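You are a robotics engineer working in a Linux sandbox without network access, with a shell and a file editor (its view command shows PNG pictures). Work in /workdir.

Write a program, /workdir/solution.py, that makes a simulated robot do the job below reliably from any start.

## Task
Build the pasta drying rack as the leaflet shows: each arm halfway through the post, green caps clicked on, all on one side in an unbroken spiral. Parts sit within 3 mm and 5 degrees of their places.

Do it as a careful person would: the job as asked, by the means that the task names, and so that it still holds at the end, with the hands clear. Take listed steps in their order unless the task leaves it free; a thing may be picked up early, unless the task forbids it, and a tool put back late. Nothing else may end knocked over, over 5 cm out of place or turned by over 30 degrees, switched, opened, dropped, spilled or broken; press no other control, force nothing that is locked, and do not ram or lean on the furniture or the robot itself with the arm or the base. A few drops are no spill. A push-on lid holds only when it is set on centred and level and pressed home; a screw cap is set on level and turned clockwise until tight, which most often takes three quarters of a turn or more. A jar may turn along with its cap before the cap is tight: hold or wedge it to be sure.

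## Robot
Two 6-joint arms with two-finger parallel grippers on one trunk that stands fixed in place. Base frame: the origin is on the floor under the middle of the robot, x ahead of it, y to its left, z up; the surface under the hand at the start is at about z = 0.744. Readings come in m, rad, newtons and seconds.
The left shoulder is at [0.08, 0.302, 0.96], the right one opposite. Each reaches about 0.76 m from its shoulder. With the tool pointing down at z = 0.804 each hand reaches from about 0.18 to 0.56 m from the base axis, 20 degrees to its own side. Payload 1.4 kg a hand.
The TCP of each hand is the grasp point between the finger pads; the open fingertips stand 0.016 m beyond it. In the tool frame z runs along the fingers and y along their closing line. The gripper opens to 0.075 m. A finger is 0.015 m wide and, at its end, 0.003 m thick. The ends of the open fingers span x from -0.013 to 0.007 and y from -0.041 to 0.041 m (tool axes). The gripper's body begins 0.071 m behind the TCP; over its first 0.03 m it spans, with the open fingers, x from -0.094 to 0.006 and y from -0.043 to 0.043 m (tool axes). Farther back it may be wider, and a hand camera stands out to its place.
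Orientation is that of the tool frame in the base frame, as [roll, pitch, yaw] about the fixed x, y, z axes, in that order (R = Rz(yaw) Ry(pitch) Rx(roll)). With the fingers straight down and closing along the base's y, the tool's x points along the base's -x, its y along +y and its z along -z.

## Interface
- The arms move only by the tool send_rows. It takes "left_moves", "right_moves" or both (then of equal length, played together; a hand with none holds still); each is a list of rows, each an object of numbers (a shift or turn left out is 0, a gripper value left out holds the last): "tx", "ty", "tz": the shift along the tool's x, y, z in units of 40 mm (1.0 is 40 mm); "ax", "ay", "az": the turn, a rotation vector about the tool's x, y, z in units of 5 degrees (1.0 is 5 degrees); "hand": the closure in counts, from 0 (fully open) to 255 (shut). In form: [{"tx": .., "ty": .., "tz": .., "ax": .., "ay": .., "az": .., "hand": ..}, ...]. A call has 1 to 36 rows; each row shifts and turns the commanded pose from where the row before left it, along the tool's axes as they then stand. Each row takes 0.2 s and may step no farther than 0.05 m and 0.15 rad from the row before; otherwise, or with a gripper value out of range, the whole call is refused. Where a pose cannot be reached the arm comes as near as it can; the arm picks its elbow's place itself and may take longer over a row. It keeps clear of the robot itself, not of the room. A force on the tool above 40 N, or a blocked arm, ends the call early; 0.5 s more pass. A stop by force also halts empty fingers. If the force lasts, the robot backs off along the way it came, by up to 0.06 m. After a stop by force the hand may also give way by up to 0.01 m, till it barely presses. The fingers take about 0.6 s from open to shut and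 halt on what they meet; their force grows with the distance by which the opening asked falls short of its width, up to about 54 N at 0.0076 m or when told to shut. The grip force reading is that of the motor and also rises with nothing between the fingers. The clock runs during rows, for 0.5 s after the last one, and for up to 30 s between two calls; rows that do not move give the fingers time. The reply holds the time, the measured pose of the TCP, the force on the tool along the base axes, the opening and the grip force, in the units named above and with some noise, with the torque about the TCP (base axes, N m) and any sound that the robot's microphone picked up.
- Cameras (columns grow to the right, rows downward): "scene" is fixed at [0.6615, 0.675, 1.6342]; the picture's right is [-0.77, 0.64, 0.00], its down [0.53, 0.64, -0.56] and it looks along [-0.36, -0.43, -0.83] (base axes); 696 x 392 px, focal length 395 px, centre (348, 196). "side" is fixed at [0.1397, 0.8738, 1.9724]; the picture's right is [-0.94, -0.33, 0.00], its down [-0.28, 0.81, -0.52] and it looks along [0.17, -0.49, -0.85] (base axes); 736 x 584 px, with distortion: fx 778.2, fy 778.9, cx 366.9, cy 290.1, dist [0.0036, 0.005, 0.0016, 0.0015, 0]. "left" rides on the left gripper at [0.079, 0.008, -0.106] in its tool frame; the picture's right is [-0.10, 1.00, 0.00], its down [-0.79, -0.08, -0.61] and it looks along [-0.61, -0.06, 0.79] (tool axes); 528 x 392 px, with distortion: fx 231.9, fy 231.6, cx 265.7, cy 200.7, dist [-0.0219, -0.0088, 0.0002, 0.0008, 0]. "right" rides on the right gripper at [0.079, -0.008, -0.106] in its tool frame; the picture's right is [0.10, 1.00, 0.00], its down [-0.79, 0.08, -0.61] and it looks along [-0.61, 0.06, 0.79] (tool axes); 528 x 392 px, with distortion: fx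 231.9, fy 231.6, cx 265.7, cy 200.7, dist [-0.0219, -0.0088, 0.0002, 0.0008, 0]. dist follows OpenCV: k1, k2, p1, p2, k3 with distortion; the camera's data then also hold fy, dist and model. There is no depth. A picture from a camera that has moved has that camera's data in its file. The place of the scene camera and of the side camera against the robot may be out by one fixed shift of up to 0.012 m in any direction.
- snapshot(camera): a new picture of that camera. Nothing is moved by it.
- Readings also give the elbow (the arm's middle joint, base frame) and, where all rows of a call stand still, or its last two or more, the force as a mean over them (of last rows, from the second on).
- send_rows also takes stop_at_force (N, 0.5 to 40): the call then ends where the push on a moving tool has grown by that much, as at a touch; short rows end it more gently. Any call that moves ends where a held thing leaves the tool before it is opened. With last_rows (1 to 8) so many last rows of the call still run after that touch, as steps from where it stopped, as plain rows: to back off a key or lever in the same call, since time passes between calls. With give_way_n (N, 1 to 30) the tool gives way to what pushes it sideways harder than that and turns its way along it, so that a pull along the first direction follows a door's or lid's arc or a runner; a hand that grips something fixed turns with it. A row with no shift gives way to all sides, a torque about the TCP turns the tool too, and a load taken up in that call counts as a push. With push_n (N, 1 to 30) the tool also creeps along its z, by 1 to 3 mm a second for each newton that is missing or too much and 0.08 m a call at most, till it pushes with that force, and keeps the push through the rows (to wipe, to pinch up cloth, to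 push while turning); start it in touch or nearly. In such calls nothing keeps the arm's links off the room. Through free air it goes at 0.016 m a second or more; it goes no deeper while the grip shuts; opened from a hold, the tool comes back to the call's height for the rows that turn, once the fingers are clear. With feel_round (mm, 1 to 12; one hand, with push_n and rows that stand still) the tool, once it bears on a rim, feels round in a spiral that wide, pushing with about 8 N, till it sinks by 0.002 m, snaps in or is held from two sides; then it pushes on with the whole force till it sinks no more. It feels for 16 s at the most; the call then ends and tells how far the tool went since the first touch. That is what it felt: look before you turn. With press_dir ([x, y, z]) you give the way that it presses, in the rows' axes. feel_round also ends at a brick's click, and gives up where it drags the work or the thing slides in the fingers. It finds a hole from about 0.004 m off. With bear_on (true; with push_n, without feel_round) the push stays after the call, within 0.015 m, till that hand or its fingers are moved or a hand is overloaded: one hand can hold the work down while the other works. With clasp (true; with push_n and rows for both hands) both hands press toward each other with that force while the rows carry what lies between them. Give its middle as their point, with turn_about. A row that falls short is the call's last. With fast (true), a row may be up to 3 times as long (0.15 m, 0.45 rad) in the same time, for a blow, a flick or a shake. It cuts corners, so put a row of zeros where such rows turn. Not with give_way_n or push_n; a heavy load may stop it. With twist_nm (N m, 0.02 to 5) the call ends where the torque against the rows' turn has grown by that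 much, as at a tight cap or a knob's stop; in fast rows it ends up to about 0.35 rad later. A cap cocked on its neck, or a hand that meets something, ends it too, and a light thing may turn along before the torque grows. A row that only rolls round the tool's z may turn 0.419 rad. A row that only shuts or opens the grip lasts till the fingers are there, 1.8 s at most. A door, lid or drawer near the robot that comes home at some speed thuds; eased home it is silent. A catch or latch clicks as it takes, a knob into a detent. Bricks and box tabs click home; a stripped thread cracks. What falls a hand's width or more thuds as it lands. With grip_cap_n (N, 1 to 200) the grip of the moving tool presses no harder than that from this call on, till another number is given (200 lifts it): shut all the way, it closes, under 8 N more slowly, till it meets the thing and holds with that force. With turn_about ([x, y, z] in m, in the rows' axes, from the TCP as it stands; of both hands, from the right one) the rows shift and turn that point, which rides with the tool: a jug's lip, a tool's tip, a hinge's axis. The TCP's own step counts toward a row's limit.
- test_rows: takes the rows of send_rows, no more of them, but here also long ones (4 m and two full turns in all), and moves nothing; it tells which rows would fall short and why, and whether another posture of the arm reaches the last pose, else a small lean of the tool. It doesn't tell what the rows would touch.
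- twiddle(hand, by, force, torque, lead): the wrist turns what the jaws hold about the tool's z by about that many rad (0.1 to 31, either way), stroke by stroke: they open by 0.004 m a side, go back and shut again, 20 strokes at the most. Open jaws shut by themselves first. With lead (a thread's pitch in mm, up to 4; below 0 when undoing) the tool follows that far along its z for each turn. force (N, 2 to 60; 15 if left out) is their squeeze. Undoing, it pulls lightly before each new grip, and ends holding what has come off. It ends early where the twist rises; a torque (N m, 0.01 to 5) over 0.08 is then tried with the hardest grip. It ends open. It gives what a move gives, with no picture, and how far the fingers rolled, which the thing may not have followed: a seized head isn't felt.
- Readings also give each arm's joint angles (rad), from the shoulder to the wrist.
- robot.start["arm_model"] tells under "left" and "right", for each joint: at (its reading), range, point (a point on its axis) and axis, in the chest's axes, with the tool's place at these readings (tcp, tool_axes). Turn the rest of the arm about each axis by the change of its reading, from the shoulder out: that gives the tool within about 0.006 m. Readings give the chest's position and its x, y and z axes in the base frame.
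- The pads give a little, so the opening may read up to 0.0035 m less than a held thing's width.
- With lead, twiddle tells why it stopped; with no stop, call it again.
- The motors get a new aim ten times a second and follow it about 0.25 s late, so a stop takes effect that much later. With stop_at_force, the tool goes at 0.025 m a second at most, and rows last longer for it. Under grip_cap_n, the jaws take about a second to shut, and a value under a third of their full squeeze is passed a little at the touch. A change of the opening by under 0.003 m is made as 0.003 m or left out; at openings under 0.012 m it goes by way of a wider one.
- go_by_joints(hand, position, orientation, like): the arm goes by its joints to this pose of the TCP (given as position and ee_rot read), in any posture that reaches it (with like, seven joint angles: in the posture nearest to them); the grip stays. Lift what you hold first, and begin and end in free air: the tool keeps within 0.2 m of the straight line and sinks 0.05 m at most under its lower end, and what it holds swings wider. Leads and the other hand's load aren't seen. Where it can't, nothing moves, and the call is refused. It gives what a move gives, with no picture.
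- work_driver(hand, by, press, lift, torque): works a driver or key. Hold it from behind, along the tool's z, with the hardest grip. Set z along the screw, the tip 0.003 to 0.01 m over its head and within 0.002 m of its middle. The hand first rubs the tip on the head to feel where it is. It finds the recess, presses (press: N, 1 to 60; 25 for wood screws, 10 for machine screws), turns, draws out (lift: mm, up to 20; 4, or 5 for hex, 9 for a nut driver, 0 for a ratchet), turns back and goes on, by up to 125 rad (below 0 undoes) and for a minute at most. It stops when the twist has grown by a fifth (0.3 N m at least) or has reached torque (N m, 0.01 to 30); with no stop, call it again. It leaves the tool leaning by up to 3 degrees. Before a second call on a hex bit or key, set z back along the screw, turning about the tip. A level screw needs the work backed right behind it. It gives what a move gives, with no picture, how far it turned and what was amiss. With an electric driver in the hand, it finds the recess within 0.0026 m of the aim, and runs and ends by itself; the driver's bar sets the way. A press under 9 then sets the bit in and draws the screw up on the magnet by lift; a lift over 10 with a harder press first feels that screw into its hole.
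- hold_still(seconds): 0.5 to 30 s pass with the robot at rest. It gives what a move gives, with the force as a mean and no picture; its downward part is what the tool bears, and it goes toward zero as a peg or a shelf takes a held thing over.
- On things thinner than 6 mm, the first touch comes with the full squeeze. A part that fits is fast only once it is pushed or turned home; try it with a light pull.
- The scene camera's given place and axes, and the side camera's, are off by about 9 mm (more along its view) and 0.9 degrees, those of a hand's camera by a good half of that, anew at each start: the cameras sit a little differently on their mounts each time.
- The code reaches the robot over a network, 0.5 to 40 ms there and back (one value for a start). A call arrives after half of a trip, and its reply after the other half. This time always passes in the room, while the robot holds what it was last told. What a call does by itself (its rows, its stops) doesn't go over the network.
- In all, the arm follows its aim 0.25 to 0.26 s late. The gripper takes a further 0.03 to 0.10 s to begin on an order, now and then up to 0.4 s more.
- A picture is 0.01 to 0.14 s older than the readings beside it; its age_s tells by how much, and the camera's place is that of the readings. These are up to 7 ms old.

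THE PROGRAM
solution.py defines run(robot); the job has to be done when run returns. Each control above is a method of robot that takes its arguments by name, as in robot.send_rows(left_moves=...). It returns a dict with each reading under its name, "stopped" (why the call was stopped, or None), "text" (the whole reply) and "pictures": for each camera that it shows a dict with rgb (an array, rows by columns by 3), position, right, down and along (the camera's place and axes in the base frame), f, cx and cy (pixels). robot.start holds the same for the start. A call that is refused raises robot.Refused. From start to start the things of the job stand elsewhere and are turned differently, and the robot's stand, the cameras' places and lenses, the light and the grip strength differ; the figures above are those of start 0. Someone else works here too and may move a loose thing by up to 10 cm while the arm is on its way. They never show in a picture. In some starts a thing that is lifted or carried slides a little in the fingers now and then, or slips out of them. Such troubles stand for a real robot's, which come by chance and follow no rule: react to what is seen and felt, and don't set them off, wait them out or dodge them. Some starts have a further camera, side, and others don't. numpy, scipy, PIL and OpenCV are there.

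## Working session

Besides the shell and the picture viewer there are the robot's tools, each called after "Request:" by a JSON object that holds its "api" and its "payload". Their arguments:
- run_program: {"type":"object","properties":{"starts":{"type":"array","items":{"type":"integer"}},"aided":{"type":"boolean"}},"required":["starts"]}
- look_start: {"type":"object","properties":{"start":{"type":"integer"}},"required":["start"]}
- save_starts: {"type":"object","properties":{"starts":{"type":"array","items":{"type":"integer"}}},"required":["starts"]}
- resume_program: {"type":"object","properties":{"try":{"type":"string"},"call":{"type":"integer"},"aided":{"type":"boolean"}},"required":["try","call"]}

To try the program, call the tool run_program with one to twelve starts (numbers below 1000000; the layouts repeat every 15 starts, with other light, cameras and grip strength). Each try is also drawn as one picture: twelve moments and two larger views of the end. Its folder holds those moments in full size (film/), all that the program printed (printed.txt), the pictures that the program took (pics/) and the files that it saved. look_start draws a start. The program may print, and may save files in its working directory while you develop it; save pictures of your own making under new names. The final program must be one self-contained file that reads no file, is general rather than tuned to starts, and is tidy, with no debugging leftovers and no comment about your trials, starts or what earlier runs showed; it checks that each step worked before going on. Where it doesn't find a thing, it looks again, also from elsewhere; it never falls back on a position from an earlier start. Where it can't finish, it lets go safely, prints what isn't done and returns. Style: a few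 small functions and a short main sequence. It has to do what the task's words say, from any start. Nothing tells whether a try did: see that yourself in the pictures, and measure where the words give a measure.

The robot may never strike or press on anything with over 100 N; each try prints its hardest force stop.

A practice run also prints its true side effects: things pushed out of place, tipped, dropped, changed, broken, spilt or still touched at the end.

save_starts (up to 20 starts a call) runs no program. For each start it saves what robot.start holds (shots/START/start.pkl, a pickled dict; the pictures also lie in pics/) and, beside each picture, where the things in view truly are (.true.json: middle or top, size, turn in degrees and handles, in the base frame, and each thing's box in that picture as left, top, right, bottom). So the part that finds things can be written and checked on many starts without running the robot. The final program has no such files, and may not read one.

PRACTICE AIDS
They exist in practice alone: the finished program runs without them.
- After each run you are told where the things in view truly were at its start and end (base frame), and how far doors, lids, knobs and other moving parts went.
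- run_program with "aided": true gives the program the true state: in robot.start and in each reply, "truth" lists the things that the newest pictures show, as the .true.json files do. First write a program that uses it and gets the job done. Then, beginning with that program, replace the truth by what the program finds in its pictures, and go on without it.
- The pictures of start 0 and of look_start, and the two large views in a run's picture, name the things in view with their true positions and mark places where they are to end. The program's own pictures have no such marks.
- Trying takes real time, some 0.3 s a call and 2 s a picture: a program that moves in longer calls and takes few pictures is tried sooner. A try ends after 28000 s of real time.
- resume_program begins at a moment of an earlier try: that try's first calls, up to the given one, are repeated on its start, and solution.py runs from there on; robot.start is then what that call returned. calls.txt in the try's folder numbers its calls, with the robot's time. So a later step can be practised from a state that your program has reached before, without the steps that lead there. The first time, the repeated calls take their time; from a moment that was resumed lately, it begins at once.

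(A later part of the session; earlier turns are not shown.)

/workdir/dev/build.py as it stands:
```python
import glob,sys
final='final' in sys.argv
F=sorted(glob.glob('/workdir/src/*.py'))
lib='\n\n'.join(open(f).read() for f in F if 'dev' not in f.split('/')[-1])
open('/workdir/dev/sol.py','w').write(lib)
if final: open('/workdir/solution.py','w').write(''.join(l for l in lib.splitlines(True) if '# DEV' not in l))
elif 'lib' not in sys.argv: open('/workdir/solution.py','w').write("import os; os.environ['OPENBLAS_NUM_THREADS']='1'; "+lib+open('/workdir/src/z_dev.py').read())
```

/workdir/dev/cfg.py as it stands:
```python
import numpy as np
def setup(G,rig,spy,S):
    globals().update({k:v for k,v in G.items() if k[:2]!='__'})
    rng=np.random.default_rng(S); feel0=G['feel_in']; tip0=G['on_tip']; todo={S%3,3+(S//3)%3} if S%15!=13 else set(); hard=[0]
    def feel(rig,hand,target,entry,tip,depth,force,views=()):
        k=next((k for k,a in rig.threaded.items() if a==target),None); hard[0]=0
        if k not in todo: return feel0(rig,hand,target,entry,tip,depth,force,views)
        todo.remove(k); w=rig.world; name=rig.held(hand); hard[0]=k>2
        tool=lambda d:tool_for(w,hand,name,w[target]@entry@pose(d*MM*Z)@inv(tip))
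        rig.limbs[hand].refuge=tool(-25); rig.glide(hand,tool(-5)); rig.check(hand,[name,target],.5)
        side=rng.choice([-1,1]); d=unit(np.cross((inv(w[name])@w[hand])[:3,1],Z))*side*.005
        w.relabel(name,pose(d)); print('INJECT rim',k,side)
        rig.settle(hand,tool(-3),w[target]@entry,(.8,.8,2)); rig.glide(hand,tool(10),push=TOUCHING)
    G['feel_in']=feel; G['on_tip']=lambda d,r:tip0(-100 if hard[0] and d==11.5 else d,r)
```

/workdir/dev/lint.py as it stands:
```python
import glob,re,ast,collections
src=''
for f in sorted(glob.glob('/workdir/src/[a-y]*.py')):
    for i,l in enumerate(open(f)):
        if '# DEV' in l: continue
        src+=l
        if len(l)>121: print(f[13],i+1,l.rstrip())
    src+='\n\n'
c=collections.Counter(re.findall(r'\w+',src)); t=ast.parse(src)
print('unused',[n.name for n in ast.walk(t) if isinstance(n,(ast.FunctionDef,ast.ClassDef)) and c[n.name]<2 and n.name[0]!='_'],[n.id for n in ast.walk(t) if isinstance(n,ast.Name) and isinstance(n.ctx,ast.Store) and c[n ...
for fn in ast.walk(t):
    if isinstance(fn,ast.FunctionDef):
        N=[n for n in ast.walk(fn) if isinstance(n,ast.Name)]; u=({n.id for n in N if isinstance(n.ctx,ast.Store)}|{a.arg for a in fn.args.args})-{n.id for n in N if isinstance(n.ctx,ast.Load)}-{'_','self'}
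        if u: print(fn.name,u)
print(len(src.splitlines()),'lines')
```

Request:
{"api": "run_program", "payload": {"starts": [64513,63012,1101,1105,1109,1112], "aided": true}}

```text
start 64513: the program ran to its end; ended at 1620 s after 1261 calls; force stops 0; side effects: none; picture: runs/044_start64513/film.png
truly, at the start (base frame, m): drying rack base middle [0.463, 0.225, 0.766], turned 54.0 degrees; drying rack post middle [0.452, 0.413, 0.781], turned -84.0 degrees; drying rack arm middle [0.48, 0.017, 0.768], turned -74.0 degrees; drying rack arm middle [0.492, -0.027, 0.768], turned -74.0 degrees; drying rack arm middle [0.504, -0.069, 0.768], turned -74.0 degrees; drying rack arm middle [0.517, -0.113, 0.768], turned -74.0 degrees; drying rack arm middle [0.529, -0.156, 0.768], turned -74.0 degrees; drying rack arm middle [0.542, -0.199, 0.768], turned -74.0 degrees; arm end cap middle [0.373, 0.513, 0.759], turned -99.0 degrees; arm end cap middle [0.574, 0.522, 0.759], turned -84.0 degrees; arm end cap middle [0.625, 0.472, 0.759], turned 14.0 degrees; arm end cap middle [0.424, 0.51, 0.759], turned -23.0 degrees; arm end cap middle [0.637, 0.278, 0.759], turned -92.0 degrees; arm end cap middle [0.282, 0.627, 0.759], turned -139.0 degrees; white burr ring middle [0.439, -0.455, 0.757], turned -86.0 degrees; grinder foot middle [0.424, -0.541, 0.759], turned -86.0 degrees
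truly, at the end (base frame, m): drying rack base middle [0.469, 0.19, 0.766], turned -22.0 degrees; drying rack post middle [0.469, 0.191, 0.905], turned 158.0 degrees; drying rack arm middle [0.465, 0.191, 0.906], turned -96.0 degrees; drying rack arm middle [0.466, 0.189, 0.93], turned -66.0 degrees; drying rack arm middle [0.467, 0.188, 0.954], turned -39.0 degrees; drying rack arm middle [0.468, 0.187, 0.978], turned -6.0 degrees; drying rack arm middle [0.471, 0.187, 1.002], turned 23.0 degrees; drying rack arm middle [0.472, 0.188, 1.026], turned 51.0 degrees; arm end cap middle [0.587, 0.243, 0.93], turned 114.0 degrees; arm end cap middle [0.598, 0.178, 0.906], turned -96.0 degrees; arm end cap middle [0.482, 0.319, 0.978], turned -6.0 degrees; arm end cap middle [0.418, 0.309, 1.002], turned 23.0 degrees; arm end cap middle [0.368, 0.271, 1.026], turned 51.0 degrees; arm end cap middle [0.551, 0.291, 0.954], turned 141.0 degrees; white burr ring middle [0.439, -0.455, 0.757], turned -86.0 degrees; post rest middle [0.461, 0.414, 0.765], turned -84.0 degrees
END

start 63012: the program ran to its end; ended at 1870 s after 1422 calls; force stops 0; side effects: none; picture: runs/044_start63012/film.png
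truly, at the start (base frame, m): drying rack base middle [0.622, -0.093, 0.758], turned -112.0 degrees; drying rack post middle [0.567, 0.128, 0.773], turned -108.0 degrees; drying rack arm middle [0.581, -0.279, 0.76], turned -102.0 degrees; drying rack arm middle [0.572, -0.323, 0.76], turned -102.0 degrees; drying rack arm middle [0.563, -0.367, 0.76], turned -102.0 degrees; drying rack arm middle [0.554, -0.411, 0.76], turned -102.0 degrees; drying rack arm middle [0.545, -0.455, 0.76], turned -102.0 degrees; drying rack arm middle [0.535, -0.499, 0.76], turned -102.0 degrees; arm end cap middle [0.49, 0.267, 0.751], turned 59.0 degrees; arm end cap middle [0.715, 0.241, 0.751], turned -74.0 degrees; arm end cap middle [0.547, 0.253, 0.751], turned 156.0 degrees; arm end cap middle [0.411, -0.08, 0.751], turned 95.0 degrees; arm end cap middle [0.407, 0.238, 0.751], turned -174.0 degrees; arm end cap middle [0.446, -0.015, 0.751], turned 31.0 degrees; dowel rest middle [0.562, -0.39, 0.75], turned -102.0 degrees; brass grinder nut middle [0.545, -0.7, 0.748], turned -91.0 degrees
truly, at the end (base frame, m): drying rack base middle [0.491, -0.033, 0.758], turned 157.0 degrees; drying rack post middle [0.491, -0.033, 0.896], turned 159.0 degrees; drying rack arm middle [0.487, -0.033, 0.897], turned -94.0 degrees; drying rack arm middle [0.488, -0.034, 0.921], turned -66.0 degrees; drying rack arm middle [0.488, -0.037, 0.945], turned -38.0 degrees; drying rack arm middle [0.491, -0.038, 0.969], turned -7.0 degrees; drying rack arm middle [0.493, -0.037, 0.993], turned 24.0 degrees; drying rack arm middle [0.495, -0.036, 1.017], turned 52.0 degrees; arm end cap middle [0.57, 0.068, 0.945], turned -38.0 degrees; arm end cap middle [0.507, 0.095, 0.969], turned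 -7.0 degrees; arm end cap middle [0.609, 0.02, 0.921], turned 114.0 degrees; arm end cap middle [0.62, -0.042, 0.897], turned 86.0 degrees; arm end cap middle [0.39, 0.046, 1.017], turned -128.0 degrees; arm end cap middle [0.438, 0.085, 0.993], turned -156.0 degrees; dowel rest middle [0.563, -0.39, 0.75], turned -102.0 degrees
END

start 1101: the program ran to its end; ended at 1522 s after 1127 calls; force stops 0; side effects: none; picture: runs/044_start1101/film.png
truly, at the start (base frame, m): drying rack base middle [0.465, 0.083, 0.748], turned -172.0 degrees; drying rack post middle [0.424, 0.243, 0.763], turned -84.0 degrees; drying rack arm middle [0.434, -0.168, 0.75], turned -71.0 degrees; drying rack arm middle [0.448, -0.211, 0.75], turned -71.0 degrees; drying rack arm middle [0.463, -0.252, 0.75], turned -71.0 degrees; drying rack arm middle [0.478, -0.296, 0.75], turned -71.0 degrees; drying rack arm middle [0.492, -0.337, 0.75], turned -71.0 degrees; drying rack arm middle [0.507, -0.38, 0.75], turned -71.0 degrees; arm end cap middle [0.599, 0.125, 0.741], turned -176.0 degrees; arm end cap middle [0.298, 0.436, 0.741], turned 150.0 degrees; arm end cap middle [0.599, 0.308, 0.741], turned -11.0 degrees; arm end cap middle [0.456, 0.313, 0.741], turned 57.0 degrees; arm end cap middle [0.308, -0.012, 0.741], turned -134.0 degrees; arm end cap middle [0.395, 0.432, 0.741], turned -15.0 degrees; post rest middle [0.433, 0.244, 0.747], turned -84.0 degrees; dowel rest middle [0.474, -0.273, 0.74], turned -71.0 degrees
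truly, at the end (base frame, m): drying rack base middle [0.472, 0.058, 0.748], turned 68.0 degrees; drying rack post middle [0.472, 0.058, 0.887], turned 160.0 degrees; drying rack arm middle [0.467, 0.058, 0.887], turned -93.0 degrees; drying rack arm middle [0.469, 0.057, 0.911], turned -65.0 degrees; drying rack arm middle [0.469, 0.054, 0.935], turned -37.0 degrees; drying rack arm middle [0.473, 0.055, 0.959], turned -5.0 degrees; drying rack arm middle [0.474, 0.053, 0.983], turned 25.0 degrees; drying rack arm middle [0.476, 0.055, 1.007], turned 54.0 degrees; arm end cap middle [0.369, 0.134, 1.007], turned 54.0 degrees; arm end cap middle [0.484, 0.188, 0.959], turned 175.0 degrees; arm end cap middle [0.6, 0.052, 0.887], turned -93.0 degrees; arm end cap middle [0.589, 0.114, 0.911], turned 115.0 degrees; arm end cap middle [0.419, 0.174, 0.983], turned 25.0 degrees; arm end cap middle [0.548, 0.161, 0.935], turned -36.0 degrees; post rest middle [0.433, 0.244, 0.747], turned -84.0 degrees; dowel rest middle [0.474, -0.275, 0.74], turned -70.0 degrees
END

start 1105: the program ran to its end; ended at 2009 s after 1505 calls; force stops 0; side effects: none; picture: runs/044_start1105/film.png
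truly, at the start (base frame, m): drying rack base middle [0.543, -0.024, 0.766], turned -91.0 degrees; drying rack post middle [0.518, 0.262, 0.781], turned -76.0 degrees; drying rack arm middle [0.436, -0.202, 0.768], turned -77.0 degrees; drying rack arm middle [0.446, -0.246, 0.768], turned -77.0 degrees; drying rack arm middle [0.456, -0.289, 0.768], turned -77.0 degrees; drying rack arm middle [0.466, -0.333, 0.768], turned -77.0 degrees; drying rack arm middle [0.476, -0.376, 0.768], turned -77.0 degrees; drying rack arm middle [0.486, -0.42, 0.768], turned -77.0 degrees; arm end cap middle [0.702, 0.27, 0.759], turned -155.0 degrees; arm end cap middle [0.532, 0.38, 0.759], turned -31.0 degrees; arm end cap middle [0.411, 0.11, 0.759], turned -152.0 degrees; arm end cap middle [0.352, 0.117, 0.759], turned 20.0 degrees; arm end cap middle [0.476, 0.142, 0.759], turned -21.0 degrees; arm end cap middle [0.554, 0.152, 0.759], turned -161.0 degrees; dowel rest middle [0.465, -0.31, 0.758], turned -77.0 degrees; post rest middle [0.528, 0.264, 0.765], turned -76.0 degrees
truly, at the end (base frame, m): drying rack base middle [0.519, 0.005, 0.766], turned 158.0 degrees; drying rack post middle [0.519, 0.005, 0.905], turned 159.0 degrees; drying rack arm middle [0.515, 0.006, 0.905], turned -97.0 degrees; drying rack arm middle [0.516, 0.004, 0.929], turned -67.0 degrees; drying rack arm middle [0.517, 0.003, 0.953], turned -37.0 degrees; drying rack arm middle [0.519, 0.001, 0.977], turned -7.0 degrees; drying rack arm middle [0.521, 0.001, 1.001], turned 26.0 degrees; drying rack arm middle [0.521, 0.003, 1.025], turned 56.0 degrees; arm end cap middle [0.411, 0.078, 1.025], turned -124.0 degrees; arm end cap middle [0.647, -0.009, 0.905], turned -97.0 degrees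; arm end cap middle [0.597, 0.109, 0.953], turned 143.0 degrees; arm end cap middle [0.536, 0.133, 0.977], turned -7.0 degrees; arm end cap middle [0.463, 0.121, 1.001], turned 26.0 degrees; arm end cap middle [0.638, 0.057, 0.929], turned 113.0 degrees; dowel rest middle [0.465, -0.311, 0.758], turned -77.0 degrees; brass grinder nut middle [0.448, -0.574, 0.757], turned -94.0 degrees
END

start 1109: the program ran to its end; ended at 1777 s after 1328 calls; force stops 0; side effects: none; picture: runs/044_start1109/film.png
truly, at the start (base frame, m): drying rack base middle [0.509, 0.012, 0.755], turned -94.0 degrees; drying rack post middle [0.451, 0.206, 0.77], turned -76.0 degrees; drying rack arm middle [0.49, -0.25, 0.757], turned -113.0 degrees; drying rack arm middle [0.473, -0.291, 0.757], turned -113.0 degrees; drying rack arm middle [0.456, -0.332, 0.757], turned -113.0 degrees; drying rack arm middle [0.438, -0.374, 0.757], turned -113.0 degrees; drying rack arm middle [0.42, -0.415, 0.757], turned -113.0 degrees; drying rack arm middle [0.403, -0.456, 0.757], turned -113.0 degrees; arm end cap middle [0.33, -0.058, 0.748], turned 8.0 degrees; arm end cap middle [0.43, 0.315, 0.748], turned 139.0 degrees; arm end cap middle [0.352, 0.115, 0.748], turned -133.0 degrees; arm end cap middle [0.608, 0.353, 0.748], turned -179.0 degrees; arm end cap middle [0.404, 0.413, 0.748], turned 47.0 degrees; arm end cap middle [0.544, 0.29, 0.748], turned 110.0 degrees; dowel rest middle [0.45, -0.354, 0.747], turned -113.0 degrees; post rest middle [0.461, 0.207, 0.753], turned -76.0 degrees
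truly, at the end (base frame, m): drying rack base middle [0.499, 0.023, 0.755], turned 161.0 degrees; drying rack post middle [0.499, 0.023, 0.893], turned 162.0 degrees; drying rack arm middle [0.494, 0.023, 0.894], turned -92.0 degrees; drying rack arm middle [0.496, 0.021, 0.918], turned -62.0 degrees; drying rack arm middle [0.496, 0.02, 0.942], turned -34.0 degrees; drying rack arm middle [0.498, 0.018, 0.966], turned -3.0 degrees; drying rack arm middle [0.501, 0.018, 0.99], turned 28.0 degrees; drying rack arm middle [0.503, 0.021, 1.014], turned 58.0 degrees; arm end cap middle [0.439, 0.136, 0.99], turned 28.0 degrees; arm end cap middle [0.613, 0.085, 0.918], turned 118.0 degrees; arm end cap middle [0.39, 0.091, 1.014], turned 58.0 degrees; arm end cap middle [0.57, 0.13, 0.942], turned 146.0 degrees; arm end cap middle [0.627, 0.018, 0.894], turned -92.0 degrees; arm end cap middle [0.505, 0.151, 0.966], turned 177.0 degrees; dowel rest middle [0.45, -0.355, 0.747], turned -113.0 degrees; post rest middle [0.46, 0.208, 0.753], turned -76.0 degrees
END

start 1112: the program ran to its end; ended at 1747 s after 1336 calls; force stops 0; side effects: none; picture: runs/044_start1112/film.png
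truly, at the start (base frame, m): drying rack base middle [0.566, 0.045, 0.763], turned 1.0 degrees; drying rack post middle [0.525, 0.253, 0.778], turned -86.0 degrees; drying rack arm middle [0.602, -0.121, 0.765], turned -81.0 degrees; drying rack arm middle [0.609, -0.166, 0.765], turned -81.0 degrees; drying rack arm middle [0.616, -0.209, 0.765], turned -81.0 degrees; drying rack arm middle [0.624, -0.254, 0.765], turned -81.0 degrees; drying rack arm middle [0.631, -0.298, 0.765], turned -81.0 degrees; drying rack arm middle [0.638, -0.342, 0.765], turned -81.0 degrees; arm end cap middle [0.458, 0.428, 0.756], turned -79.0 degrees; arm end cap middle [0.626, 0.328, 0.756], turned -48.0 degrees; arm end cap middle [0.426, 0.088, 0.756], turned -4.0 degrees; arm end cap middle [0.562, 0.329, 0.756], turned -153.0 degrees; arm end cap middle [0.597, 0.189, 0.756], turned 119.0 degrees; arm end cap middle [0.447, 0.181, 0.756], turned 39.0 degrees; white burr ring middle [0.5, -0.636, 0.754], turned -86.0 degrees; brass grinder nut middle [0.573, -0.536, 0.754], turned -86.0 degrees
truly, at the end (base frame, m): drying rack base middle [0.507, 0.035, 0.763], turned -112.0 degrees; drying rack post middle [0.506, 0.035, 0.902], turned 159.0 degrees; drying rack arm middle [0.503, 0.036, 0.903], turned -98.0 degrees; drying rack arm middle [0.504, 0.034, 0.927], turned -68.0 degrees; drying rack arm middle [0.504, 0.033, 0.951], turned -38.0 degrees; drying rack arm middle [0.506, 0.031, 0.975], turned -8.0 degrees; drying rack arm middle [0.508, 0.031, 0.999], turned 25.0 degrees; drying rack arm middle [0.509, 0.033, 1.023], turned 55.0 degrees; arm end cap middle [0.586, 0.138, 0.951], turned -38.0 degrees; arm end cap middle [0.451, 0.151, 0.999], turned 25.0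 degrees; arm end cap middle [0.635, 0.017, 0.903], turned -98.0 degrees; arm end cap middle [0.628, 0.084, 0.927], turned 112.0 degrees; arm end cap middle [0.4, 0.109, 1.023], turned -125.0 degrees; arm end cap middle [0.524, 0.163, 0.975], turned -8.0 degrees; post rest middle [0.535, 0.253, 0.762], turned -86.0 degrees
END
```

```bash
cd /workdir && tail -50 tmp/mc1.txt; ps aux | grep mc.py | head
```

```text
28 3 OK [11 11] t 1255 cpu 127 []
0 3 OK [ 44 -49] t 872 cpu 68 []
30 3 OK [-3 25] t 850 cpu 65 []
1 3 OK [  5 -24] t 793 cpu 51 []
2 3 OK [  6 -13] t 891 cpu 53 []
3 3 OK [-36   4] t 814 cpu 61 []
flipped 18 3 OK [-16  14] t 921 cpu 53 []
4 3 OK [23 19] t 994 cpu 58 []
19 3 OK [22  5] t 950 cpu 65 []
5 3 OK [11 -1] t 975 cpu 58 []
35 3 OK [  7 -10] t 874 cpu 56 []
6 3 OK [21 10] t 871 cpu 59 []
21 3 OK [-6  8] t 953 cpu 62 []
7 3 OK [ -6 -18] t 870 cpu 61 []
8 3 OK [-30 -30] t 890 cpu 60 []
9 3 OK [42 10] t 899 cpu 60 []
10 3 OK [19 -7] t 886 cpu 68 []
25 3 OK [-1 51] t 960 cpu 62 []
11 3 OK [ 20 -41] t 913 cpu 63 []
12 3 OK [0 1] t 912 cpu 57 []
14 3 OK [23 -1] t 896 cpu 56 []
29 3 OK [34 25] t 908 cpu 76 []
043_start64513 4 OK [-5  9] t 856 cpu 62 []
118 4 OK [-42  23] t 873 cpu 61 []
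13 4 OK [-18  -1] t 825 cpu 62 []
28 4 OK [38 12] t 1246 cpu 120 []
0 4 OK [-15   5] t 869 cpu 79 []
30 4 OK [-33  -9] t 855 cpu 68 []
1 4 OK [-2  2] t 787 cpu 56 []
2 4 OK [-44  28] t 913 cpu 64 []
3 4 OK [0 1] t 808 cpu 72 []
flipped 18 4 OK [ -6 -12] t 972 cpu 63 []
4 4 OK [ 3 22] t 1002 cpu 65 []
19 4 OK [27 60] t 910 cpu 71 []
5 4 OK [-1  5] t 971 cpu 57 []
35 4 OK [ 20 -23] t 878 cpu 52 []
6 4 OK [52  7] t 911 cpu 59 []
21 4 OK [-7  1] t 897 cpu 54 []
7 4 OK [-10  -1] t 870 cpu 55 []
8 4 OK [-12 -11] t 894 cpu 57 []
9 4 OK [24 10] t 895 cpu 56 []
10 4 OK [51  5] t 884 cpu 67 []
25 4 OK [14 -9] t 960 cpu 53 []
11 4 OK [52 -6] t 913 cpu 58 []
12 4 OK [ -5 -27] t 918 cpu 54 []
14 4 OK [-5 33] t 900 cpu 53 []
29 4 OK [ -1 -29] t 903 cpu 58 []
043_start64513 5 OK [  8 -26] t 823 cpu 49 []
118 5 OK [40 20] t 870 cpu 53 []
13 5 OK [ 10 -14] t 833 cpu 49 []
agent    20238  0.0  0.0   4320  2612 ?        S    18:13   0:00 grep mc.py
```

```bash
cd /workdir && ls -d runs/044_* && grep "INJECT\|SETBACK\|STOP\|NO VIEW" runs/044_*/out.txt | cut -c1-220 | head -80
```

```text
runs/044_start1101
runs/044_start1105
runs/044_start1109
runs/044_start1112
runs/044_start63012
runs/044_start64513
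runs/044_start1101/out.txt:INJECT rim 0 -1
runs/044_start1101/out.txt:SETBACK Setback('cap 3 did not click on') ['mount_cap', 'press_cap', 'click_on']
runs/044_start1101/out.txt:    #681 t936 send r n6 [ 361.3 -336.5  803.1] F [0.1, 0.0, -1.2] w 0.0 !! ['stopped in row 6 (right hand): the held thing left the tool; the commanded pose is now the measured one'] STOP stopp
runs/044_start1101/out.txt:SETBACK Setback('arm 3 slipped out of the right hand') ['mount_arm', 'pick', 'withdraw', 'glide', 'follow', 'drive', 'send']
runs/044_start1101/out.txt:INJECT rim 4 1
runs/044_start1105/out.txt:INJECT rim 1 1
runs/044_start1105/out.txt:SETBACK Setback('cap 1 did not click on') ['mount_cap', 'press_cap', 'click_on']
runs/044_start1105/out.txt:INJECT rim 5 1
runs/044_start1105/out.txt:SETBACK Setback('cap 2 did not click on') ['mount_cap', 'press_cap', 'click_on']
runs/044_start1105/out.txt:SETBACK Setback('the right fingers did not get hold of arm 5') ['mount_cap', 'press_cap', 'hold_end', 'take_hold']
runs/044_start1109/out.txt:INJECT rim 2 1
runs/044_start1109/out.txt:SETBACK Setback('cap 1 did not click on') ['mount_cap', 'press_cap', 'click_on']
runs/044_start1109/out.txt:INJECT rim 3 -1
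runs/044_start1109/out.txt:    #1128 t1484 send l n3 [510.9 155.1 964.2] F [0.4, 3.8, 0.8] w 0.0187 !! ['stops so far: 1', 'stopped in row 3 (right hand): the arm was blocked; the commanded pose is now the measured one']
runs/044_start1109/out.txt:SETBACK Setback('an arm was stopped on its way') ['mount_cap', 'press_cap', 'click_on', 'squeeze', 'follow', 'drive', 'send']
runs/044_start1112/out.txt:SETBACK Unseen('base did not show where expected') ['mount_post', 'seat_post', 'feel', 'feel_in', 'check']
runs/044_start1112/out.txt:INJECT rim 2 -1
runs/044_start1112/out.txt:SETBACK Setback('cap 0 did not click on') ['mount_cap', 'press_cap', 'click_on']
runs/044_start1112/out.txt:INJECT rim 4 1
runs/044_start1112/out.txt:SETBACK Setback('cap 5 did not click on') ['mount_cap', 'press_cap', 'click_on']
runs/044_start1112/out.txt:  best NO VIEW arm 0 (0, 0)
runs/044_start63012/out.txt:INJECT rim 0 -1
runs/044_start63012/out.txt:SETBACK Setback('cap 2 did not click on') ['mount_cap', 'press_cap', 'click_on']
runs/044_start63012/out.txt:    #829 t1097 send r n15 [ 434.4 -415.2  848.8] F [-0.6, 0.5, -0.4] w 0.0 !! ['stopped in row 5 (right hand): the held thing left the tool; the commanded pose is now the measured one'] STOP s
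runs/044_start63012/out.txt:SETBACK Setback('arm 4 slipped out of the right hand') ['mount_arm', 'thread_arm', 'bring', 'travel', 'follow', 'drive', 'send']
runs/044_start63012/out.txt:SETBACK Setback('cap 3 has moved') ['mount_cap', 'pick', 'take_hold']
runs/044_start63012/out.txt:INJECT rim 4 1
runs/044_start63012/out.txt:SETBACK Setback('cap 4 did not click on') ['mount_cap', 'press_cap', 'click_on']
runs/044_start64513/out.txt:  best NO VIEW arm 1 (0, 0)
```

```bash
cd /workdir && pkill -f mc.py; grep -vc " OK " tmp/mc1.txt; grep -v "\[\]$" tmp/mc1.txt | head; : > dev/cfg.py; python3 dev/build.py; python3 dev/lint.py; python3 dev/build.py final; cp solution.py tmp/final_045.py; wc solution.py; grep -n "DEV\|LOG\|open(\|pickle\|truth" solution.py | head; grep -n "print(" solution.py; cat tmp/chk40.py | head -60
```

```text
0
unused ['run'] []
2741 lines
  2739  16177 132242 solution.py
807:def footprint(bodies, corner=GRID[0, 0], size=GRID.shape[:2]):
852:        inner = footprint([(shape, pose(turn=turn * Z) @ T) for shape, T in bodies], -half * CELL, (2 * half + 1,) * 2)
887:    floor = BASE_THICK * MM * footprint([(BASE, world["base"])])
889:    materials[..., BLUE] += materials[..., WOOD] * grown(footprint(world.bodies("table").values()), 0.02)
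908:            line = footprint([(ARM, pose(turn=turn * Z) @ LYING)], -30 * CELL, (61, 61))
1007:        self.bare |= grown(footprint(world.bodies("table").values()), 0.015)
1781:    busy = grown(footprint(world.bodies("table").values()) | ~rig.terrain.bare, 0.025) | barred
1971:    room = distance_to(footprint(others) | (rig.terrain.height > 0.025)) - RACK_RADIUS
1979:    way = hull(footprint([(BASE, pose([*share * (rig.spot - rig.world["base"][:2, 3]), 0]) @ rig.world["base"])
2503:    room = distance_to(footprint(body for name, body in rig.world.bodies("table").items() if name not in CAPS))
2706:            print(f"Setback at {title(step, *args)}: {setback}.")
2735:        print("The rack is built.")
2737:        print(f"Gave up: {setback}.")
2738:        print("Not done:", ", ".join(itertools.starmap(title, to_do)))
import numpy as np
D={
2400:(754,[430,17,892],159,"426 17 893 434 14 1013 433 12 989 430 13 965 427 13 941 427 16 917","328 95 1013 443 145 965 508 119 941 376 133 989 548 71 917 559 8 893"),
2521:(768,[522,16,906],158,"519 16 907 519 15 931 519 13 955 521 13 979 524 12 1003 526 13 1027","603 117 955 643 63 931 537 145 979 469 133 1003 418 91 1027 651 -1 907"),
2642:(760,[522,44,899],159,"518 44 899 518 42 923 519 41 947 521 40 971 523 39 995 525 41 1019","600 147 947 467 159 995 417 118 1019 641 92 923 650 27 899 536 172 971"),
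2763:(760,[521,17,898],159,"517 17 899 518 16 923 518 13 947 520 12 971 523 13 995 524 15 1019","414 89 1019 641 67 923 536 145 971 649 5 899 466 133 995 599 119 947"),
2884:(759,[506,72,898],162,"502 72 899 503 71 923 504 68 947 505 68 971 508 68 995 509 70 1019","635 64 899 622 130 923 449 188 995 514 201 971 397 142 1019 576 180 947"),
3005:(758,[505,40,896],159,"501 40 897 502 38 921 503 38 945 505 36 969 507 37 993 510 37 1017","586 142 945 625 89 921 451 157 993 399 112 1017 521 168 969 633 24 897"),
3126:(755,[474,58,893],159,"470 58 894 470 56 918 473 56 942 473 54 966 475 54 990 478 55 1014","368 130 1014 490 186 966 594 106 918 602 44 894 421 175 990 555 161 942"),
3247:(751,[495,-28,890],160,"491 -28 890 492 -29 914 492 -32 938 494 -32 962 497 -32 986 499 -31 1010","572 74 938 392 49 1010 438 87 986 624 -35 890 613 27 914 505 101 962"),
3368:(753,[526,31,892],159,"523 31 892 523 29 916 524 28 940 526 28 964 528 27 988 529 28 1012","540 160 964 656 18 892 470 147 988 422 106 1012 646 80 916 605 133 940"),
3489:(752,[524,3,891],158,"520 3 892 521 2 916 522 1 940 523 -1 964 526 0 988 528 0 1012","646 50 916 419 77 1012 542 130 964 652 -14 892 472 121 988 606 104 940"),
3613:(763,[483,47,902],159,"480 46 927 478 47 903 480 43 951 483 43 975 485 42 999 486 44 1023","560 149 951 603 97 927 497 175 975 428 162 999 611 30 903 377 120 1023"),
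3734:(750,[498,7,889],162,"493 7 889 496 6 913 496 5 937 498 3 961 500 4 985 502 5 1009","438 122 985 615 65 913 391 78 1009 626 -1 889 572 114 937 506 135 961"),
}
np.set_printoptions(precision=1,suppress=True,linewidth=200)
for s,(bz,p,yaw,A,C) in D.items():
    p=np.array(p);A,C=(np.array(sorted(np.array(x.split(),float).reshape(6,3).tolist(),key=lambda a:a[2]))-p for x in (A,C))
    u=C[:,:2]/np.linalg.norm(C[:,:2],axis=1)[:,None]
    ang=np.degrees(np.arctan2(u[:,1],u[:,0]))-(yaw-165)-30*np.arange(6)
    r=lambda v:f'{v.min():.1f}..{v.max():.1f}'
    print(s,'post dz',p[2]-bz,'arm',r(-(A[:,:2]*u).sum(1)),'cap r',r(np.linalg.norm(C[:,:2],axis=1)),'cap-arm',r(np.linalg.norm(C-A,axis=1)),'ang',r(ang))
```

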